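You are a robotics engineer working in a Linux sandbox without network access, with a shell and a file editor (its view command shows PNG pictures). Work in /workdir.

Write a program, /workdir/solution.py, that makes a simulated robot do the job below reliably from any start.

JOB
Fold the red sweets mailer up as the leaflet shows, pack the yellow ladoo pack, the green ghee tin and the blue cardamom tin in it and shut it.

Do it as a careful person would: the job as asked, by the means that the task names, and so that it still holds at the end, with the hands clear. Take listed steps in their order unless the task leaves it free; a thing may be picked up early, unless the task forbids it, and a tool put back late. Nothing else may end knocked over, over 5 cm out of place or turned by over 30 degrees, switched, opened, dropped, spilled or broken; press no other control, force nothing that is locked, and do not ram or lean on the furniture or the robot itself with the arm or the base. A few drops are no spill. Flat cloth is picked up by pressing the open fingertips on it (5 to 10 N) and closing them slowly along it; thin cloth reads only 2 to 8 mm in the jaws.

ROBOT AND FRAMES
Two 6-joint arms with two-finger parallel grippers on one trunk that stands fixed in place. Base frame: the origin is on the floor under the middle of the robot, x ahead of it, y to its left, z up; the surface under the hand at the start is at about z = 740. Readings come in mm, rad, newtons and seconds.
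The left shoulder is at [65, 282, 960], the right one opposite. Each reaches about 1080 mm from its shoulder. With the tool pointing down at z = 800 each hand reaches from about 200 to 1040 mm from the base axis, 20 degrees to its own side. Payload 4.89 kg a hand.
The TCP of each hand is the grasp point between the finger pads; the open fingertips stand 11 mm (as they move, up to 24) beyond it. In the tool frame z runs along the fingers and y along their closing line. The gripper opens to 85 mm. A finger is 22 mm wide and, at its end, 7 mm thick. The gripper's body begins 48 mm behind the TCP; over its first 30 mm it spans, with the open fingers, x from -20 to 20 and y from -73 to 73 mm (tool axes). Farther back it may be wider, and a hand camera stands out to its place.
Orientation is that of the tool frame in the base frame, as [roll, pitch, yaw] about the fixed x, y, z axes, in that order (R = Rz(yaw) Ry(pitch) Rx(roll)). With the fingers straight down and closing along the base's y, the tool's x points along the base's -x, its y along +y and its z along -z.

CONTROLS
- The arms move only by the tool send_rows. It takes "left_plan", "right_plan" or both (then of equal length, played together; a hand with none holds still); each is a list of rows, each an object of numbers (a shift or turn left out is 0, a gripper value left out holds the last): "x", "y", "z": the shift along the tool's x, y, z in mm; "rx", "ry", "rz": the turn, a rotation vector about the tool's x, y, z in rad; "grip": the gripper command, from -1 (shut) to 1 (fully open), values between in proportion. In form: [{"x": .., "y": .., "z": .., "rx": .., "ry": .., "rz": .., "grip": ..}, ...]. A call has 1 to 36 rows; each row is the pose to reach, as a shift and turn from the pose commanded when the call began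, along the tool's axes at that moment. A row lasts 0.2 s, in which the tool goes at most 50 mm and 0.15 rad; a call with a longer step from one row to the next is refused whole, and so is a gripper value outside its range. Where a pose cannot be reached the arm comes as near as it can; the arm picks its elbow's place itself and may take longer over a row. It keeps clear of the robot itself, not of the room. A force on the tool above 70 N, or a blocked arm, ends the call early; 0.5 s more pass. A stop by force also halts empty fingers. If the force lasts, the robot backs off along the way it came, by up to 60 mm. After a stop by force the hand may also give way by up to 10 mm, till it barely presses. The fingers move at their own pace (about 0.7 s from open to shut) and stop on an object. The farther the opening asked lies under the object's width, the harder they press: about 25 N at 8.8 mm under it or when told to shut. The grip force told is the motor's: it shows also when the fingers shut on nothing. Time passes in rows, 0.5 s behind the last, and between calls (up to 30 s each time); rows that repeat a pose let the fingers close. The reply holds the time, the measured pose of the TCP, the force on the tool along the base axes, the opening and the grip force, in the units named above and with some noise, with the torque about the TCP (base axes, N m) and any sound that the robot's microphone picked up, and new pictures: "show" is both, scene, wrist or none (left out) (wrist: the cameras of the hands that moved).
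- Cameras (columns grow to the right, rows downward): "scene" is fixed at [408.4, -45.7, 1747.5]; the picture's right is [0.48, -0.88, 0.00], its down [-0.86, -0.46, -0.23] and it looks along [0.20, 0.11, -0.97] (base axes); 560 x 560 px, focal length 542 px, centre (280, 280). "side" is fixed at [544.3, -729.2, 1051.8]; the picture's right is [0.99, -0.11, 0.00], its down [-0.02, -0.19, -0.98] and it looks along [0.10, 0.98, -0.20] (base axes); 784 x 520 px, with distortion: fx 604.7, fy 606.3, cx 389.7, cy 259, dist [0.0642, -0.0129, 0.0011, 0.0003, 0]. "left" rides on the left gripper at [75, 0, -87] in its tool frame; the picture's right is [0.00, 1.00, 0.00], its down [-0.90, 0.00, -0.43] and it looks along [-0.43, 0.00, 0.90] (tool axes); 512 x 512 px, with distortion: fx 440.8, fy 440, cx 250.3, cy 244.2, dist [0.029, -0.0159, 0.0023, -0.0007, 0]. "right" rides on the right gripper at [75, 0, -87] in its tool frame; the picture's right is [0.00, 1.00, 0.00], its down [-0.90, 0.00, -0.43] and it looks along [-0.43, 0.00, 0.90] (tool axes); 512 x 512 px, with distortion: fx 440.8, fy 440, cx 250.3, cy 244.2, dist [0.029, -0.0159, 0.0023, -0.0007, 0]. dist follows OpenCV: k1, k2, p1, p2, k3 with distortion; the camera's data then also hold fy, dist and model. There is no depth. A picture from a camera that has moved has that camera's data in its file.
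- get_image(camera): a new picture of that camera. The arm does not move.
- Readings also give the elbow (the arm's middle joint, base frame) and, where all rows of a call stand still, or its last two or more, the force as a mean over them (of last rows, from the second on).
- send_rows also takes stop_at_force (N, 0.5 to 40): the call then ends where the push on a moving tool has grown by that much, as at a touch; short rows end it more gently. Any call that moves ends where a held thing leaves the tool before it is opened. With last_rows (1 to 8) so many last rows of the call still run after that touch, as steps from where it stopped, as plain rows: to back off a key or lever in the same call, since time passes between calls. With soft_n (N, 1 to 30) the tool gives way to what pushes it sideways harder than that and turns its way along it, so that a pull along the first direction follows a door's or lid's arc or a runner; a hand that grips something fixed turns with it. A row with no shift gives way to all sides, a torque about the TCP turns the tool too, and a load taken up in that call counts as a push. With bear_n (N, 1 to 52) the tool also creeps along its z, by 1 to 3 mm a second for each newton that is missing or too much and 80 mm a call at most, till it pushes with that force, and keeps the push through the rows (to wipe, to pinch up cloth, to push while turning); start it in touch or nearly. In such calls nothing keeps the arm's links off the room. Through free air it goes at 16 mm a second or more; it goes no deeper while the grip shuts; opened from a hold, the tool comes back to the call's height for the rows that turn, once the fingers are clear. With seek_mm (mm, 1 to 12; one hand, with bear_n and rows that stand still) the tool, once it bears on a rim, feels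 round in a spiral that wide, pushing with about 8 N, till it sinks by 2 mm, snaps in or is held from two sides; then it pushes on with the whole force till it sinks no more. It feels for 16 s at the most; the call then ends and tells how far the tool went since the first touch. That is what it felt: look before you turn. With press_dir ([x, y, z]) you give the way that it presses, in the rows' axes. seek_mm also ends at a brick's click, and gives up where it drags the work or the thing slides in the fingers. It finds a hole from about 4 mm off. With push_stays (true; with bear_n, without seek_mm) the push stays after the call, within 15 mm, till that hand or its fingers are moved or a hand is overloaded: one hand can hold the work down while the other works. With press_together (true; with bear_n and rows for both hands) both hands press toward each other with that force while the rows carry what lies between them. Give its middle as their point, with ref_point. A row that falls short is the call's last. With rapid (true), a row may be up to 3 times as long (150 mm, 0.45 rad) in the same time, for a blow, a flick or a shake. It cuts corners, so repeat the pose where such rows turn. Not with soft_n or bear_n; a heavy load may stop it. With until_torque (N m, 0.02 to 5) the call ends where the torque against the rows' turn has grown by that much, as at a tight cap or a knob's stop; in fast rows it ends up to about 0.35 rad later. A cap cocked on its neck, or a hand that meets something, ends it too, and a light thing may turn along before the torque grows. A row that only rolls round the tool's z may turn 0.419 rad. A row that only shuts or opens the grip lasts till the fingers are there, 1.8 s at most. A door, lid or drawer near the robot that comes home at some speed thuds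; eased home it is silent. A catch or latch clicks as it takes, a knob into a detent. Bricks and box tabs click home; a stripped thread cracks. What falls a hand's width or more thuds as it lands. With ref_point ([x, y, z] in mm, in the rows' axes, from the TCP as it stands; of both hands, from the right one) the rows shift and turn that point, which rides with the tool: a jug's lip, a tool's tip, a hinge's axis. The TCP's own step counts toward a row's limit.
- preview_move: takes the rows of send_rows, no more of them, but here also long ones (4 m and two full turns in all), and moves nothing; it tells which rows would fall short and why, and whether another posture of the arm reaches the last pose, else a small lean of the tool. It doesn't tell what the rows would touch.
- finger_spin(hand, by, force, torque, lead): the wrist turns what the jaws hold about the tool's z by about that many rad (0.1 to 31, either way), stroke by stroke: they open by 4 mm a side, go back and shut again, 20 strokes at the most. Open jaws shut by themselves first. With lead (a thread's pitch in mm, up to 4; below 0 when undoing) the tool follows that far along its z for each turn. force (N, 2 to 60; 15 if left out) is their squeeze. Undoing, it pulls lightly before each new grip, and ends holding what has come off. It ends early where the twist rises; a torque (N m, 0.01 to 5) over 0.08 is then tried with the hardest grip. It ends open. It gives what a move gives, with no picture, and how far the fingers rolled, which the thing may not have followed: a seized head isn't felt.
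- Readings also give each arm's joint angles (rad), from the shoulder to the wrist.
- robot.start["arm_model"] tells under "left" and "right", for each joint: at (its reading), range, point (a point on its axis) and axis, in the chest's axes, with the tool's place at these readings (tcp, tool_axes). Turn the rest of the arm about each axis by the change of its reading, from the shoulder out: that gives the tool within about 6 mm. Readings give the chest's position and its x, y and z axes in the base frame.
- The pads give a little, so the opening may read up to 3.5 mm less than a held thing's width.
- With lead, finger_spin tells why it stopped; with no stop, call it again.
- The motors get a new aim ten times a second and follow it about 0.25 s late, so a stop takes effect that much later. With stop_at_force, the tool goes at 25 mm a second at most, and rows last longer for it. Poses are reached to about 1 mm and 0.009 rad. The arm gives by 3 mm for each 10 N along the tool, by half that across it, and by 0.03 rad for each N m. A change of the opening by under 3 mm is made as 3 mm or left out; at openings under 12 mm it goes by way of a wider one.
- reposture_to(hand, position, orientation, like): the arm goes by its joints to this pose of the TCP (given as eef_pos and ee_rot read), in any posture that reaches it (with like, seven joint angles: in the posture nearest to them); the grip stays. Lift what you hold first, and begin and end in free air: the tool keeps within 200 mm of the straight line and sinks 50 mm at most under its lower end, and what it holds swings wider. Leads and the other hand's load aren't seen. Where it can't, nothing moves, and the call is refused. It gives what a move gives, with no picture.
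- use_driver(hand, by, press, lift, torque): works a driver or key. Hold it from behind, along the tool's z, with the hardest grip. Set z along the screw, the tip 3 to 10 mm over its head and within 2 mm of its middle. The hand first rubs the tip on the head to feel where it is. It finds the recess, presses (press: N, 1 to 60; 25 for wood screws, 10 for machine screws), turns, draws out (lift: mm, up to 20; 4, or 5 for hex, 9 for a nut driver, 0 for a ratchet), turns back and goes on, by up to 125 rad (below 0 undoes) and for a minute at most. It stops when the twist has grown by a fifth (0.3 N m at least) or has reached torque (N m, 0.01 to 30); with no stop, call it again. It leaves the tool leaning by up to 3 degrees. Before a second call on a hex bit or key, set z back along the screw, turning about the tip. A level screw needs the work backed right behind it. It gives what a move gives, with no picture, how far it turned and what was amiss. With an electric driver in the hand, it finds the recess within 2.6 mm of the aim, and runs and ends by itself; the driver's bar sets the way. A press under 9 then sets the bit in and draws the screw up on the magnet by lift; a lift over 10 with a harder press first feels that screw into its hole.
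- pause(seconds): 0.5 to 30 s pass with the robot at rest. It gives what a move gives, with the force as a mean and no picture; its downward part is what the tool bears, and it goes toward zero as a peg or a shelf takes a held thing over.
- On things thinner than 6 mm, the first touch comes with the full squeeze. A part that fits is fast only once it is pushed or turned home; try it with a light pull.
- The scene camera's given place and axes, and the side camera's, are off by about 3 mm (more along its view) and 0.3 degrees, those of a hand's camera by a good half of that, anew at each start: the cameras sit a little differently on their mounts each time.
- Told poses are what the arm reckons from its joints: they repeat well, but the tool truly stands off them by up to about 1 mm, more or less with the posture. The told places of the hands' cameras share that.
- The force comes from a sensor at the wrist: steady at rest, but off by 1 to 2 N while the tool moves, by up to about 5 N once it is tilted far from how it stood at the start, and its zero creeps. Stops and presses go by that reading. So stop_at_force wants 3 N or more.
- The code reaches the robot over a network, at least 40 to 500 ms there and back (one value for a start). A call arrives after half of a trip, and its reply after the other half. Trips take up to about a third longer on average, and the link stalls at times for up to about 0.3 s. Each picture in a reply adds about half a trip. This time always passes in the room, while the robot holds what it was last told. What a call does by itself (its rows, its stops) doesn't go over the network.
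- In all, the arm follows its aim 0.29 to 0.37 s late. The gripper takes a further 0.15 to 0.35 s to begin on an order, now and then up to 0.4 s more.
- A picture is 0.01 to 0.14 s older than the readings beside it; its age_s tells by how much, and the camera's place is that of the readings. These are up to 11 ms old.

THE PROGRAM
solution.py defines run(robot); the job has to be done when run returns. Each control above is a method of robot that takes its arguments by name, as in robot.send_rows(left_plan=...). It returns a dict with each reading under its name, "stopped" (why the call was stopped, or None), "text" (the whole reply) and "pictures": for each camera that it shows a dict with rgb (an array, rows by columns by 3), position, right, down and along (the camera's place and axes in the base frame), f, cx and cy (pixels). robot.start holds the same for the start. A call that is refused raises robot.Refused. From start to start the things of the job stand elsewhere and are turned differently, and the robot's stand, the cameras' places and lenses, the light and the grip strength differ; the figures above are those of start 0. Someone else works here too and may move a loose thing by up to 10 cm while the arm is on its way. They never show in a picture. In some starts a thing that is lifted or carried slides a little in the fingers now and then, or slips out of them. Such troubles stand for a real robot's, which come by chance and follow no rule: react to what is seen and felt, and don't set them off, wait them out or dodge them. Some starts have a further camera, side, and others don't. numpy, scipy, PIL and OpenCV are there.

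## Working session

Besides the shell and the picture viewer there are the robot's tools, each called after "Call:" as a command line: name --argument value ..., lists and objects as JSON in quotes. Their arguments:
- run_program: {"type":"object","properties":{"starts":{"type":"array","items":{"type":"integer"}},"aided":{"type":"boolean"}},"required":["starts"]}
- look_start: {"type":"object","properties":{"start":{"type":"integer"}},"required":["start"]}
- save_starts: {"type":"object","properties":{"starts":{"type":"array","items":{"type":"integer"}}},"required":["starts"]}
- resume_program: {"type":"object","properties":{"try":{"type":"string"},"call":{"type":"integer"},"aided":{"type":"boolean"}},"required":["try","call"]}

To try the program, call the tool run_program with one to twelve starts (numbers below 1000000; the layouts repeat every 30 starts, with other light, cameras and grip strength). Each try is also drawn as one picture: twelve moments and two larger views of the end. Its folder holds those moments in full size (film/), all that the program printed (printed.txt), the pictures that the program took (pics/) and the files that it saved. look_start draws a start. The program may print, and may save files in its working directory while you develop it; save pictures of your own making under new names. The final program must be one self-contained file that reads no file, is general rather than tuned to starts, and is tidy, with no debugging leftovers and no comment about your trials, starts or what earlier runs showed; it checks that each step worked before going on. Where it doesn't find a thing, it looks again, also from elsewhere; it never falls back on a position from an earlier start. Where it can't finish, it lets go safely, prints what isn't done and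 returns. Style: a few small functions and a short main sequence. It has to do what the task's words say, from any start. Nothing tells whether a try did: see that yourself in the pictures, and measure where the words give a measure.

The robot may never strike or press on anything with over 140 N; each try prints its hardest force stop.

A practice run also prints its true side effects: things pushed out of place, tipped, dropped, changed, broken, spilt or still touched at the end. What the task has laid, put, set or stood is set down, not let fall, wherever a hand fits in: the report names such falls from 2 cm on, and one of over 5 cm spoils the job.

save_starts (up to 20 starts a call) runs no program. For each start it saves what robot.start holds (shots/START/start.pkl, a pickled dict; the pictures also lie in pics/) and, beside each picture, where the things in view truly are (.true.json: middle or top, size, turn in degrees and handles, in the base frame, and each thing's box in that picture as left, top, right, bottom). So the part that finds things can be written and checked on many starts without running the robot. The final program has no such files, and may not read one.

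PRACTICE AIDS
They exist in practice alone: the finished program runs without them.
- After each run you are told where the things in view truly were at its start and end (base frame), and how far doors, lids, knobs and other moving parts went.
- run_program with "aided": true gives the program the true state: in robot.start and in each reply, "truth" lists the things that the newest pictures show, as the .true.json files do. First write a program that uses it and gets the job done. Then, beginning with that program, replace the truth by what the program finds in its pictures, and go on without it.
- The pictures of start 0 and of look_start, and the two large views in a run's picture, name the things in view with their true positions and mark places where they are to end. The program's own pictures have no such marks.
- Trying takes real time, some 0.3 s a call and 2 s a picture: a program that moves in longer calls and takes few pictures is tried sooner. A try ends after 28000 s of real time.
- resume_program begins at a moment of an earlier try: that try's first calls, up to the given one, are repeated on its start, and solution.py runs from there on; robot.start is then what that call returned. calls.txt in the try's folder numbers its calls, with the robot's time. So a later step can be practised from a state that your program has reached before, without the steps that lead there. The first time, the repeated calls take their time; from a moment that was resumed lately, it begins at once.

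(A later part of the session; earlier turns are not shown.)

```bash
cd /workdir && ls -la . src dev && cat mk.sh && cat src/a_core.py
```

```text
.:
total 100
drwxr-xr-x 10 agent agent  4096 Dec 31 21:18 .
drwxr-xr-x 22 root  root   4096 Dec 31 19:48 ..
drwxr-xr-x  2 agent agent  4096 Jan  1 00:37 __pycache__
drwxr-xr-x  2 agent agent  4096 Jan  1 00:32 dev
-rw-r--r--  1 agent agent   931 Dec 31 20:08 geo0.py
-rw-r--r--  1 agent agent   893 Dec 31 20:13 grip_view.py
-rwxr-xr-x  1 agent agent    96 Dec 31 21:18 mk.sh
-rw-r--r--  1 agent agent   639 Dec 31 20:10 mont.py
drwxr-xr-x  2 agent agent  4096 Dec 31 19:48 pics
-rw-r--r--  1 agent agent  2339 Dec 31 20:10 rect.py
drwxr-xr-x 37 agent agent  4096 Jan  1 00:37 runs
drwxr-xr-x 32 agent agent  4096 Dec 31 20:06 shots
-rw-r--r--  1 agent agent 25384 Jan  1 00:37 solution.py
drwxr-xr-x  2 agent agent  4096 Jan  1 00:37 src
drwxr-xr-x  3 agent agent  4096 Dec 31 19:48 start0
-rw-r--r--  1 agent agent  1337 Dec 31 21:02 t1.py
drwxr-xr-x  2 agent agent  4096 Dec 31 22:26 v

dev:
total 64
drwxr-xr-x  2 agent agent 4096 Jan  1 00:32 .
drwxr-xr-x 10 agent agent 4096 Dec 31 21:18 ..
-rw-r--r--  1 agent agent 2456 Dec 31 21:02 arm.py
-rw-r--r--  1 agent agent  402 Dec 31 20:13 cam.py
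-rw-r--r--  1 agent agent 2051 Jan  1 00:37 dbg.py
-rw-r--r--  1 agent agent 3447 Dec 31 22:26 dry.py
-rw-r--r--  1 agent agent 1124 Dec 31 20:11 e1.py
-rw-r--r--  1 agent agent 1869 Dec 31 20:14 e2.py
-rw-r--r--  1 agent agent 1880 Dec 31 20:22 e3.py
-rw-r--r--  1 agent agent 2937 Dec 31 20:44 e4.py
-rw-r--r--  1 agent agent  951 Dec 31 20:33 e5.py
-rw-r--r--  1 agent agent 5779 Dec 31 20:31 lib.py
-rw-r--r--  1 agent agent  872 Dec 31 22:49 m1.py
-rw-r--r--  1 agent agent  488 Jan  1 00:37 m2.py
-rw-r--r--  1 agent agent  705 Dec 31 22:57 m3.py

src:
total 40
drwxr-xr-x  2 agent agent  4096 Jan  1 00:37 .
drwxr-xr-x 10 agent agent  4096 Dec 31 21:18 ..
-rw-r--r--  1 agent agent  6689 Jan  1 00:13 a_core.py
-rw-r--r--  1 agent agent 10417 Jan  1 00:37 c_fold.py
-rw-r--r--  1 agent agent  1608 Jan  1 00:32 d_pack.py
-rw-r--r--  1 agent agent  4131 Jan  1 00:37 e_lid.py
#!/bin/bash
cat src/*.py dev/dbg.py "$@" > solution.py; python3 -m py_compile solution.py; date
"""Fold the red sweets mailer, pack the three goods in it and shut it.

Lengths are in mm, angles in degrees, forces in N. The mailer's frame has its
origin on the board under the middle of the floor panel, X toward the lid,
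Y to the left and Z up. A side is +1 (left) or -1 (right).
"""
import re
from collections import namedtuple

import cv2
import numpy as np
from scipy.optimize import least_squares
from scipy.spatial.transform import Rotation

LEFT, RIGHT = 1, -1
HAND = {LEFT: "left", RIGHT: "right"}
X, Y, Z = np.eye(3)
OPEN = 85.0
STIFFNESS = 3.2      # N per mm of an arm that pushes on something rigid

Pose = namedtuple("Pose", "p R gap")


class GiveUp(Exception):
    """The job can't be finished."""


def sin(deg):
    return np.sin(np.radians(deg))


def cos(deg):
    return np.cos(np.radians(deg))


def unit(v):
    return np.asarray(v, float) / np.linalg.norm(v)


def turn(axis, deg):
    return Rotation.from_rotvec(unit(axis) * np.radians(deg)).as_matrix()


def wrap(deg, period=360):
    return (deg + period / 2) % period - period / 2


def tool_axes(camera=-X, toward=X, lean=0.0):
    """Fingers down, hand camera on the given side, wrist leaning toward a direction."""
    return turn(np.cross(Z, toward), lean) @ np.column_stack([camera, np.cross(-Z, camera), -Z])


def fingertip(gap, finger=0):
    """In the tool frame: the inner edge of a fingertip (+1, -1), or the middle between both (0)."""
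    return np.array([0, finger * gap / 2, np.sqrt(57.15 ** 2 - (gap / 2 - 5.5) ** 2) - 32.4])


def shifted(pose, by):
    return pose._replace(p=pose.p + by)


class Frame:
    """An upright frame, given in the base frame."""

    def __init__(self, origin, yaw):
        self.origin, self.yaw, self.R = np.array(origin, float), yaw, turn(Z, yaw)

    def world(self, points):
        return np.asarray(points, float) @ self.R.T + self.origin

    def local(self, points):
        return (np.asarray(points, float) - self.origin) @ self.R

    def pose(self, point, axes, gap=0.0, part=None):
        """The hand's pose that puts a part of it (by default its tips) at a point."""
        R = self.R @ axes
        return Pose(self.world(point) - R @ (fingertip(gap) if part is None else part), R, gap)


class Arms:
    """Sends paths of absolute poses and keeps track of what was commanded."""

    def __init__(self, robot):
        self.robot, self.reply = robot, robot.start
        self.aim = {s: self.pose(s) for s in HAND}

    def pose(self, side):
        read = lambda name: self.reply[f"{HAND[side]}_{name}"]
        return Pose(np.array(read("eef_pos"), float), Rotation.from_euler("xyz", read("ee_rot")).as_matrix(),
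                    float(np.clip(read("finger_gap"), 0, OPEN)))

    def force(self, side):
        name = HAND[side]
        return np.array(self.reply.get(f"{name}_mean force", self.reply[f"{name}_contact_force"]), float)

    def _steps(self, paths, step):
        """Cut the paths into rows of the same number for all hands."""
        rows = {s: [self.aim[s]] for s in paths}
        for goals in zip(*paths.values()):
            legs = {s: (rows[s][-1], b, Rotation.from_matrix(rows[s][-1].R.T @ b.R)) for s, b in zip(paths, goals)}
            n = max(int(max(np.linalg.norm(b.p - a.p) / step, spin.magnitude() / 0.14) - 1e-3) + 1
                    for a, b, spin in legs.values())
            for s, (a, b, spin) in legs.items():
                rows[s] += [Pose(a.p + (b.p - a.p) * k / n, a.R @ Rotation.from_rotvec(spin.as_rotvec() * k / n).as_matrix(), b.gap)
                            for k in range(1, n + 1)]
        return {s: r[1:] for s, r in rows.items()}

    def _plan(self, side, poses):
        p, R, _ = self.aim[side]
        return [dict(zip(("x", "y", "z", "rx", "ry", "rz", "grip"), map(float, (
            *R.T @ (q.p - p), *Rotation.from_matrix(R.T @ q.R).as_rotvec(), 2 * q.gap / OPEN - 1)))) for q in poses]

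    def move(self, paths, step=10, wait=0, carrying=False, **options):
        """Follow {side: [poses]} at step mm a row, then stand for wait rows. True if nothing stopped it."""
        rows = {s: r + r[-1:] * wait for s, r in self._steps(paths, step).items()}
        while any(rows.values()):
            part = {s: r[:36] for s, r in rows.items()}
            self.reply = self.robot.send_rows(**{f"{HAND[s]}_plan": self._plan(s, r) for s, r in part.items()}, **options)
            stop = self.reply["stopped"]
            for s, r in part.items():
                self.aim[s] = self.pose(s)._replace(gap=r[-1].gap) if stop or "bear_n" in options else r[-1]
            if stop and (carrying or "left the tool" not in stop):
                return False
            done = int(re.search(r"stopped in row (\d+)", self.reply["text"]).group(1)) if stop else 36
            rows = {s: r[done:] for s, r in rows.items()}
            if stop and any(rows.values()):
                rows = self._steps(rows, step)
        return True

    def travel(self, paths, step=45, wait=1):
        """Move through free air, and take up from the pose that was reached."""
        if not self.move(paths, step, wait):
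            raise GiveUp(f"a hand was stopped on its way ({self.reply['stopped']})")
        for s in paths:
            self.aim[s] = self.pose(s)._replace(gap=self.aim[s].gap)

    def hop(self, goals, height, wait=1):
        """Bring hands to {side: pose}: straight up to a height of the TCP, across, and straight down."""
        above = lambda pose: shifted(pose, Z * max(0, height - pose.p[2]))
        self.travel({s: [above(self.aim[s]), above(goal), goal] for s, goal in goals.items()}, wait=wait)

    def touch(self, side, way, force=3.0, step=1.5):
        """Move by a vector until the hand meets something. True if it did."""
        return not self.move({side: [shifted(self.aim[side], way)]}, step, stop_at_force=force)

    def lean_on(self, side, direction, force, idle, first, tries=7):
        """Step along a direction until the hand, at rest, pushes with about a force. Returns the push."""
        step = first
        for _ in range(tries):
            self.move({side: [shifted(self.aim[side], step * direction)]}, wait=2)
            push = (idle - self.force(side)) @ direction
            if abs(push - force) < 1:
                break
            step = min(1.5, (force - push) / STIFFNESS)
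        return push

    def bear(self, side, direction, force, path=None, step=10, wait=0, **options):
        """Push with a force along a direction, standing still or following a path."""
        along = self.aim[side].R.T @ direction
        self.move({side: path or [self.aim[side]]}, step, wait, bear_n=force, press_dir=along.tolist(), **options)
```

```bash
cd /workdir && cat src/c_fold.py src/d_pack.py src/e_lid.py
```

```text
# ---------------------------------------------------------------- folding the tray

# A panel that lies flat: the hand that raises it, its outward direction, a point of its crease,
# its length from there, and the push that grips its free edge.
Flap = namedtuple("Flap", "hand out crease length push")
FRONT_WALL = Flap(RIGHT, -X, np.array([-59, -28, 0]), 63, 11.5)
BACK_EAR = {s: Flap(s, s * Y, np.array([83, s * 90, 0]), 54.5, 5) for s in HAND}
SIDE_WALL = {s: Flap(s, s * Y, np.array([0, s * 161, 0]), 62.4, 5) for s in HAND}
CLEAR = 130          # TCP height over the board that clears the tray's walls
HOOK = 44.0          # opening of a hand that works with its outer finger alone


def hold(arms, box, side, spot, lean=20, force=28, height=3):
    """Press the mailer on the board with one hand's shut fingertips, and leave the hand there."""
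    axes = tool_axes(side * Y, side * Y, lean)
    arms.hop({side: box.pose((*spot, height + 12), axes)}, box.origin[2] + CLEAR, wait=2)
    idle = arms.force(side)
    if not arms.touch(side, -16 * Z, 4, step=2.5):
        raise GiveUp("the mailer's floor is not where it was seen")
    arms.bear(side, -Z, force, wait=4, push_stays=True)
    slack = (arms.force(side) - idle) * (1, 1, 0) / STIFFNESS
    arms.bear(side, -Z, force, [shifted(arms.aim[side], slack)], wait=3, push_stays=True)


def retire(arms, box, *sides):
    """Lift hands straight up, then park them on their own sides."""
    up = {s: shifted(arms.aim[s], Z * max(0, box.origin[2] + CLEAR - arms.aim[s].p[2])) for s in sides}
    arms.travel({s: [up[s], box.pose((0, s * 230, 170), tool_axes(s * Y), 0.0)] for s in sides})


def behind(box, flap, angle, lean, depth=0.0, beyond=0.0):
    """The half-open hand with its outer finger's pad behind a flap, the tip a depth past the flap's free edge."""
    axes = tool_axes(-X if flap.out[1] else flap.hand * Y, flap.out, lean)
    ray, back = flap.out * cos(angle) + Z * sin(angle), flap.out * sin(angle) - Z * cos(angle)
    edge = flap.crease + 1.5 * (Z + back) + ray * (flap.length + beyond)
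    return box.pose(edge + depth * (axes[:, 2] if angle + lean < 90 else -ray), axes, HOOK,
                    fingertip(HOOK, np.sign(axes[:, 1] @ flap.out)))


def loosen(arms, box, flap, angle=28):
    """Lift a flat flap by the friction of a pad on its edge, so that it stays a little off the board.

    Returns how far the edge and the board were felt from where they were seen."""
    side, inward = flap.hand, -box.R @ flap.out
    arms.hop({side: shifted(behind(box, flap, 0, 8, beyond=4), 3 * Z)}, box.origin[2] + CLEAR, wait=3)
    idle = arms.force(side)
    arms.lean_on(side, -Z, 1.8, idle, first=3.5)
    push = arms.lean_on(side, inward, flap.push + 1, idle, first=6)
    offset = arms.aim[side].p - behind(box, flap, 0, 8).p
    felt = offset - inward * push / STIFFNESS + 0.5 * Z
    log("loosen", push, box.R.T @ offset)
    arms.move({side: [shifted(behind(box, flap, a, 8, beyond=-a * flap.push / 250), offset) for a in np.linspace(0, angle, 9)[1:]]}, step=6, wait=1)
    tell("lifted")
    arms.travel({side: [shifted(arms.aim[side], -16 * inward)]}, wait=0)
    return felt


def fold_over(arms, box, flap, end, lean=24):
    """Loosen a flat flap, get a finger under it and fold it to an angle."""
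    side, felt = flap.hand, loosen(arms, box, flap)
    arms.move({side: [shifted(behind(box, flap, 0, lean, beyond=6), felt + 2.6 * Z)]}, step=12, wait=1)
    tell("loose")
    arc = [shifted(behind(box, flap, a, lean, np.clip(a / 5 + 3, 5, 13), -0.7), felt)
           for a in np.linspace(8, end, 22)]
    arms.move({side: arc[:6]}, step=12, wait=1)
    tell("hooked")
    arms.move({side: arc[6:]}, step=12, wait=2)
    tell("folded")
    arms.move({side: arc[-3:6:-2] + [shifted(arc[7], box.R @ flap.out * 15)]}, step=30)


def fold_front_ear(arms, box, side, wall=72):
    """Sweep one finger round an ear of the raised front wall, and squeeze the ear against the wall."""
    up, inner = -X * cos(wall) + Z * sin(wall), X * sin(wall) + Z * cos(wall)

    def at(depth, y, height=26, gap=36):
        point = -59 * X + 1.5 * Z + depth * inner + side * y * Y + height * up
        return box.pose(point, tool_axes(side * Y, -X, 90 - wall), gap)

    def round_ear(a):
        reach, finger = np.interp(a, (0, 45, 80), (40, 36, 25)), np.interp(a, (70, 110), (13, 0))
        return at(reach * sin(a) - 1.5 * cos(a) - finger - 18, 101 + reach * cos(a) + 1.5 * sin(a))

    sweep = [round_ear(a) for a in range(-10, 151, 10)] + [at(-8, 60)]
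    arms.hop({side: at(-62, 141, 42)}, box.origin[2] + CLEAR, wait=0)
    arms.move({side: sweep[:7]}, step=12, wait=1)
    tell("50")
    arms.move({side: sweep[7:]}, step=12, wait=1)
    tell("swept")
    arms.move({side: [at(2, 58, gap=20), at(2, 58, gap=7)]}, wait=3)
    tell("squeezed")
    arms.move({side: [at(2, 58, gap=20)] * 2 + sweep[:7:-1]}, step=20)


def raise_back_wall(arms, box):
    """Pinch the left back ear, swing the wall up by it and press the ear on the floor."""
    def at(angle, gap):
        spot = np.array([59, 90, 1.5]) + turn(Y, -angle) @ np.array([44, 0, 34])
        return box.pose(spot, tool_axes(-X, X, 62 - angle), gap, part=np.zeros(3))

    arms.hop({LEFT: shifted(at(0, 40), 45 * Z)}, box.origin[2] + CLEAR, wait=0)
    arms.move({LEFT: [at(0, 40)]}, step=15, wait=1)
    arms.move({LEFT: [at(0, 0)]}, wait=3)
    log("gap", arms.pose(LEFT).gap)
    tell("pinched")
    arms.move({LEFT: [at(a, 0) for a in range(6, 46, 6)]}, wait=1)
    tell("42")
    arms.move({LEFT: [at(a, 0) for a in (*range(48, 91, 6), 92)]}, wait=1)
    tell("90")
    arms.lean_on(LEFT, -Z, 22, arms.force(LEFT), first=3)


def tilt_lid_back(arms, box, side, angle=55):
    """Push the upright lid back, out of the way of the side walls and the goods."""
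    axes = tool_axes(-X, -X, 25)
    arc = [box.pose((46 + 92 * sin(a), side * 35, 66 + 92 * cos(a) + 8 * sin(a)), axes) for a in np.linspace(-12, angle, 9)]
    arms.hop({side: arc[0]}, arc[0].p[2] + 10, wait=0)
    arms.move({side: arc}, step=20, wait=1)
    tell("tilted")
    arms.move({side: arc[-2:0:-2]}, step=40)


def press_ears(arms, box, side, gap=14):
    """Draw the front wall upright by its ear, and hold both walls by the two ears of one side."""
    def at(wall):
        spot = np.array([-59, side * 88, 1.5]) + turn(Y, wall) @ np.array([-50, 0, 44.5])
        return box.pose(spot + (gap / 2 + 4.7) * X, tool_axes(side * Y), gap)

    arms.hop({side: shifted(at(62), 9 * Z)}, box.origin[2] + CLEAR, wait=2)
    if not arms.touch(side, -16 * Z, 3, step=2.5):
        raise GiveUp("the front ear is not where it was seen")
    tell("on ear")
    arms.bear(side, -Z, 8, wait=3)
    sunk = (arms.aim[side].p - at(62).p) * Z
    arms.bear(side, -Z, 8, [shifted(at(a), sunk) for a in (*range(64, 92, 2), 93)], wait=3)
    tell("drawn")
    arms.bear(side, -Z, 26, wait=5, push_stays=True)
    log("ears at", box.local(arms.pose(side).p) - Z * fingertip(gap)[2])


def let_go(arms, side, gap=24, back=45):
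    """Open the jaws and draw the hand back along its fingers."""
    opened = arms.pose(side)._replace(gap=gap)
    arms.move({side: [opened]}, wait=3)
    arms.travel({side: [shifted(opened, -back * opened.R[:, 2])]}, wait=0)


def stand_wall(arms, box, side):
    """Turn a side wall's inner half up, pinch it and carry the wall upright by it."""
    flap = SIDE_WALL[side]
    ray = lambda angle: flap.out * cos(angle) + Z * sin(angle)
    felt = loosen(arms, box, flap, 50)
    arms.move({side: [shifted(behind(box, flap, 0, 24, beyond=6), felt + 2.6 * Z)]}, step=12, wait=1)
    tell("loose")

    def at(outer, gap=0.0, grip=33):
        inner = 66 + 0.45 * (outer - 10)
        spot = 93.2 * flap.out + 1.5 * Z + 63 * ray(outer) + 6.9 * ray(0.63 * outer + 0.37 * inner) + grip * ray(inner)
        return shifted(box.pose(spot, tool_axes(-X, flap.out, 90 - inner), gap), felt)

    arms.move({side: [shifted(behind(box, flap, a, 24, a / 3 + 3, -0.7), felt) for a in range(10, 61, 10)]}, step=12, wait=1)
    tell("hooked")
    arms.move({side: [at(10, 24, 37), at(10, 0, 37)]}, step=12, wait=4)
    log("gap", arms.pose(side).gap)
    tell("pinched")
    arms.move({side: [at(a) for a in range(16, 47, 6)]}, wait=1)
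    tell("45")
    arms.move({side: [at(a) for a in range(52, 89, 6)]}, wait=1)
    tell("87")
    arms.move({side: [at(a) for a in (76, 64, 52)]}, wait=1)
    let_go(arms, side, 30, 40)


def roll_wall(arms, box, side, halfway=None):
    """Turn the inner half of a standing side wall over the ears, and pinch it down to its slots."""
    out = side * Y

    def at(y, z, lean=20, gap=62):
        return box.pose(out * y + Z * z, tool_axes(-X, out, lean), gap, fingertip(gap, -side))

    def over(angle, *hand):
        y = 91 - 7 * sin(angle / 2) - 46 * sin(angle) + 1.5 * cos(angle) + 5 * (angle < 90)
        return at(y, 64.5 + 7 * cos(angle / 2) + 46 * cos(angle) + 1.5 * sin(angle), *hand)

    def pinch(gap, z=6.5):
        return at(95.2 - gap, z, 0, gap)

    arms.hop({side: at(185, 92)}, box.origin[2] + 165, wait=0)
    arms.move({side: [at(140, 98), at(115, 108)] + [over(a) for a in range(0, 81, 10)]}, step=15, wait=1)
    tell("80")
    if halfway:
        halfway()
    down = [over(*hand) for hand in ((90,), (100,), (110, 18, 58), (120, 15, 53), (130, 12, 47), (140, 8, 42))]
    arms.move({side: down + [pinch(40, 22), pinch(44)]}, step=8, wait=1)
    tell("low")
    arms.move({side: [pinch(gap) for gap in (37, 30, 23, 16, 10) for _ in range(3)] + [pinch(10)._replace(gap=0)]}, wait=3)
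    log("pinch", arms.pose(side).gap)
    tell("pinched")
    arms.move({side: [pinch(10)._replace(gap=26)]}, wait=3)
    tell("let go")
    ridge = box.pose(out * 86 + 76 * Z, tool_axes())
    arms.travel({side: [shifted(arms.aim[side], 72 * Z)] + [ridge] * 4})
    arms.touch(side, -14 * Z, 3, step=2.5)
    arms.bear(side, -Z, 22, wait=8)
    log("ridge", box.local(arms.pose(side).p) - Z * fingertip(0)[2])
    tell("pressed")


def ease(arms, side, by=5):
    """Lift a pressing hand a little, by its measured place."""
    goal, slack = arms.pose(side).p[2] + by, arms.force(side)[2] / 1.7
    for _ in range(4):
        miss = goal - arms.pose(side).p[2]
        if abs(miss) < 0.5:
            break
        arms.move({side: [shifted(arms.aim[side], (miss + slack) * Z)]}, step=4, wait=2)
        slack = 0
        log("ease", miss, arms.force(side))


# ---------------------------------------------------------------- packing

# A thing to pack: its width in the jaws, its height, its place in the tray and the side of the hand camera there.
Good = namedtuple("Good", "name width height place camera")
GOODS = (Good("yellow ladoo pack", 46, 36, (3, -3), -X),
         Good("green ghee tin", 46, 36, (0, 48.5), -Y),
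         Good("blue cardamom tin", 40, 30, (0, -51.5), -Y))


def pack(arms, box, good, seen):
    """Take a thing by its top, and set it down at its place in the tray."""
    side, grip = RIGHT, good.height - 12
    tight, loose = good.width - 5, good.width + 7
    over = seen.pose(grip * Z, tool_axes(), good.width + 22, fingertip(good.width))
    arms.hop({side: over}, box.origin[2] + CLEAR, wait=2)
    arms.move({side: [over._replace(gap=tight)]}, wait=4)
    log("gap", arms.pose(side).gap, arms.reply["right_grasp_force"])
    down = box.pose((*good.place, 3 + grip), tool_axes(good.camera), tight, fingertip(good.width))
    gate = box.pose((-15, -215, CLEAR), tool_axes(good.camera), tight, np.zeros(3))
    arms.hop({side: gate}, gate.p[2], wait=0)
    arms.hop({side: shifted(down, 45 * Z)}, gate.p[2])
    tell("over")
    arms.move({side: [shifted(down, 8 * Z)]}, step=10, wait=1)
    arms.touch(side, -12 * Z, 3, step=2)
    log("down", box.local(arms.pose(side).p) - Z * fingertip(good.width)[2], arms.force(side))
    arms.move({side: [arms.aim[side]._replace(gap=loose)]}, wait=3)
    arms.travel({side: [shifted(arms.aim[side], 40 * Z)]}, step=20, wait=0)
    arms.hop({side: gate._replace(gap=loose)}, gate.p[2], wait=0)


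# ---------------------------------------------------------------- shutting the lid

def on_lid(lid, point):
    """A point given for the upright lid (X outward, Z from its crease), with the lid turned forward by an angle."""
    return np.array([59.5, 0, 64.5]) + turn(Y, -lid) @ point


def on_tuck(lid, tuck, point):
    """The same for a point of the tuck flap."""
    return on_lid(lid, 114.6 * Z + turn(Y, -tuck) @ point)


def crease_wings(arms, box, lid=-18):
    """Pinch both wings from above and roll them forward together."""
    def at(side, angle, gap=0.0, height=72):
        ray = turn(Z, side * angle) @ (side * Y)
        return box.pose(on_lid(lid, side * 82 * Y + 36 * ray + height * Z), turn(Y, -lid) @ tool_axes(ray), gap)

    outside = {s: shifted(at(s, 0, 50, 115), box.R @ Y * s * 70) for s in HAND}
    arms.travel({s: [outside[s], at(s, 0, 50, 115), at(s, 0, 50)] for s in HAND}, step=30)
    arms.move({s: [at(s, 0)] for s in HAND}, wait=4)
    log("gaps", arms.pose(LEFT).gap, arms.pose(RIGHT).gap)
    tell("pinched")
    arms.move({s: [at(s, a) for a in range(8, 81, 8)] for s in HAND}, wait=2)
    tell("80")
    arms.move({s: [at(s, a) for a in range(72, 39, -8)] + [at(s, 40, 24)] * 4 + [at(s, 40, 24, 115)] for s in HAND}, step=15)
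    arms.travel({s: [outside[s]] for s in HAND}, wait=0)


def crease_tuck(arms, box, side=RIGHT):
    """Pinch the tuck flap and turn it forward about its crease."""
    def at(lid, tuck, gap=0.0, height=33):
        return box.pose(on_tuck(lid, tuck, side * 25 * Y + height * Z), turn(Y, -lid - tuck) @ tool_axes(side * Y), gap)

    above = at(-18, 0, 60, 75)
    arms.hop({side: above}, above.p[2], wait=0)
    arms.move({side: [at(-18, 0, 60)]}, step=20, wait=1)
    arms.move({side: [at(-18, 0)]}, wait=4)
    log("gap", arms.pose(side).gap)
    tell("pinched")
    arms.move({side: [at(-18 - 0.15 * a, a) for a in range(9, 109, 9)]}, step=15, wait=2)
    tell("108")
    arms.move({side: [at(*angles) for angles in np.linspace((-34, 108), (16, 55), 8)] + [at(8, 55)]}, step=15, wait=1)
    tell("forward")
    let_go(arms, side, 30, 45)


def sink_wings(arms, box, start=4, end=54):
    """Squeeze both wings in between two fingertips, and lower the lid till they are inside the side walls."""
    def at(side, lid, wing, away=0):
        spot = side * (80.5 + away) * Y + 72 * Z + turn(Z, side * wing) @ np.array([1.5, side * 25, 0])
        return box.pose(on_lid(lid, spot), tool_axes(side * Y, side * Y, 25), 0.0, fingertip(0) - 11 * X)

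    arms.hop({s: at(s, start, 30, 50) for s in HAND}, box.origin[2] + 170, wait=0)
    arms.move({s: [at(s, start, a) for a in range(30, 101, 10)] for s in HAND}, step=8, wait=2)
    tell("squeezed")
    arms.move({s: [at(s, a, 100) for a in np.linspace(start, 30, 6)] for s in HAND}, wait=2)
    tell("30")
    arms.move({s: [at(s, a, 100) for a in np.linspace(35, end, 5)] for s in HAND}, wait=2)
    tell("sunk")
    arms.travel({s: [at(s, end, 100, 45)] for s in HAND}, step=10)


def tuck_in(arms, box):
    """Lower the lid with one fingertip while another steers the tuck flap behind the front wall, and press the lid home."""
    def top(lid, reach=80):
        return box.pose(on_lid(lid, np.array([2.5, 25, reach])), tool_axes(Y, X + Y, 25))

    def flap(lid, tuck):
        lean = np.clip((lid + tuck - 45) / 2, 25, 60)
        return box.pose(on_tuck(lid, tuck, np.array([2, -25, 30])), tool_axes(-Y, -X, lean))

    arms.hop({LEFT: top(28), RIGHT: flap(40, 25)}, box.origin[2] + 225, wait=0)
    arms.move({LEFT: [top(a) for a in (37, 46, 54)], RIGHT: [flap(a, 30) for a in (45, 50, 54)]}, wait=1)
    tell("lid 54")
    arms.move({RIGHT: [flap(54, a) for a in range(42, 115, 12)]}, step=6, wait=2)
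    tell("tuck 114")
    arms.move({LEFT: [top(a) for a in (59, 64, 69)], RIGHT: [flap(a, 114) for a in (59, 64, 69)]}, step=6, wait=2)
    tell("69")
    arms.travel({RIGHT: [shifted(arms.aim[RIGHT], -50 * arms.aim[RIGHT].R[:, 2])]}, step=15)
    tell("R off")
    arms.move({LEFT: [top(a) for a in (75, 81, 87)]}, step=5, wait=1)
    tell("87")
    arms.bear(LEFT, -Z, 8, wait=8)
    tell("home")
```

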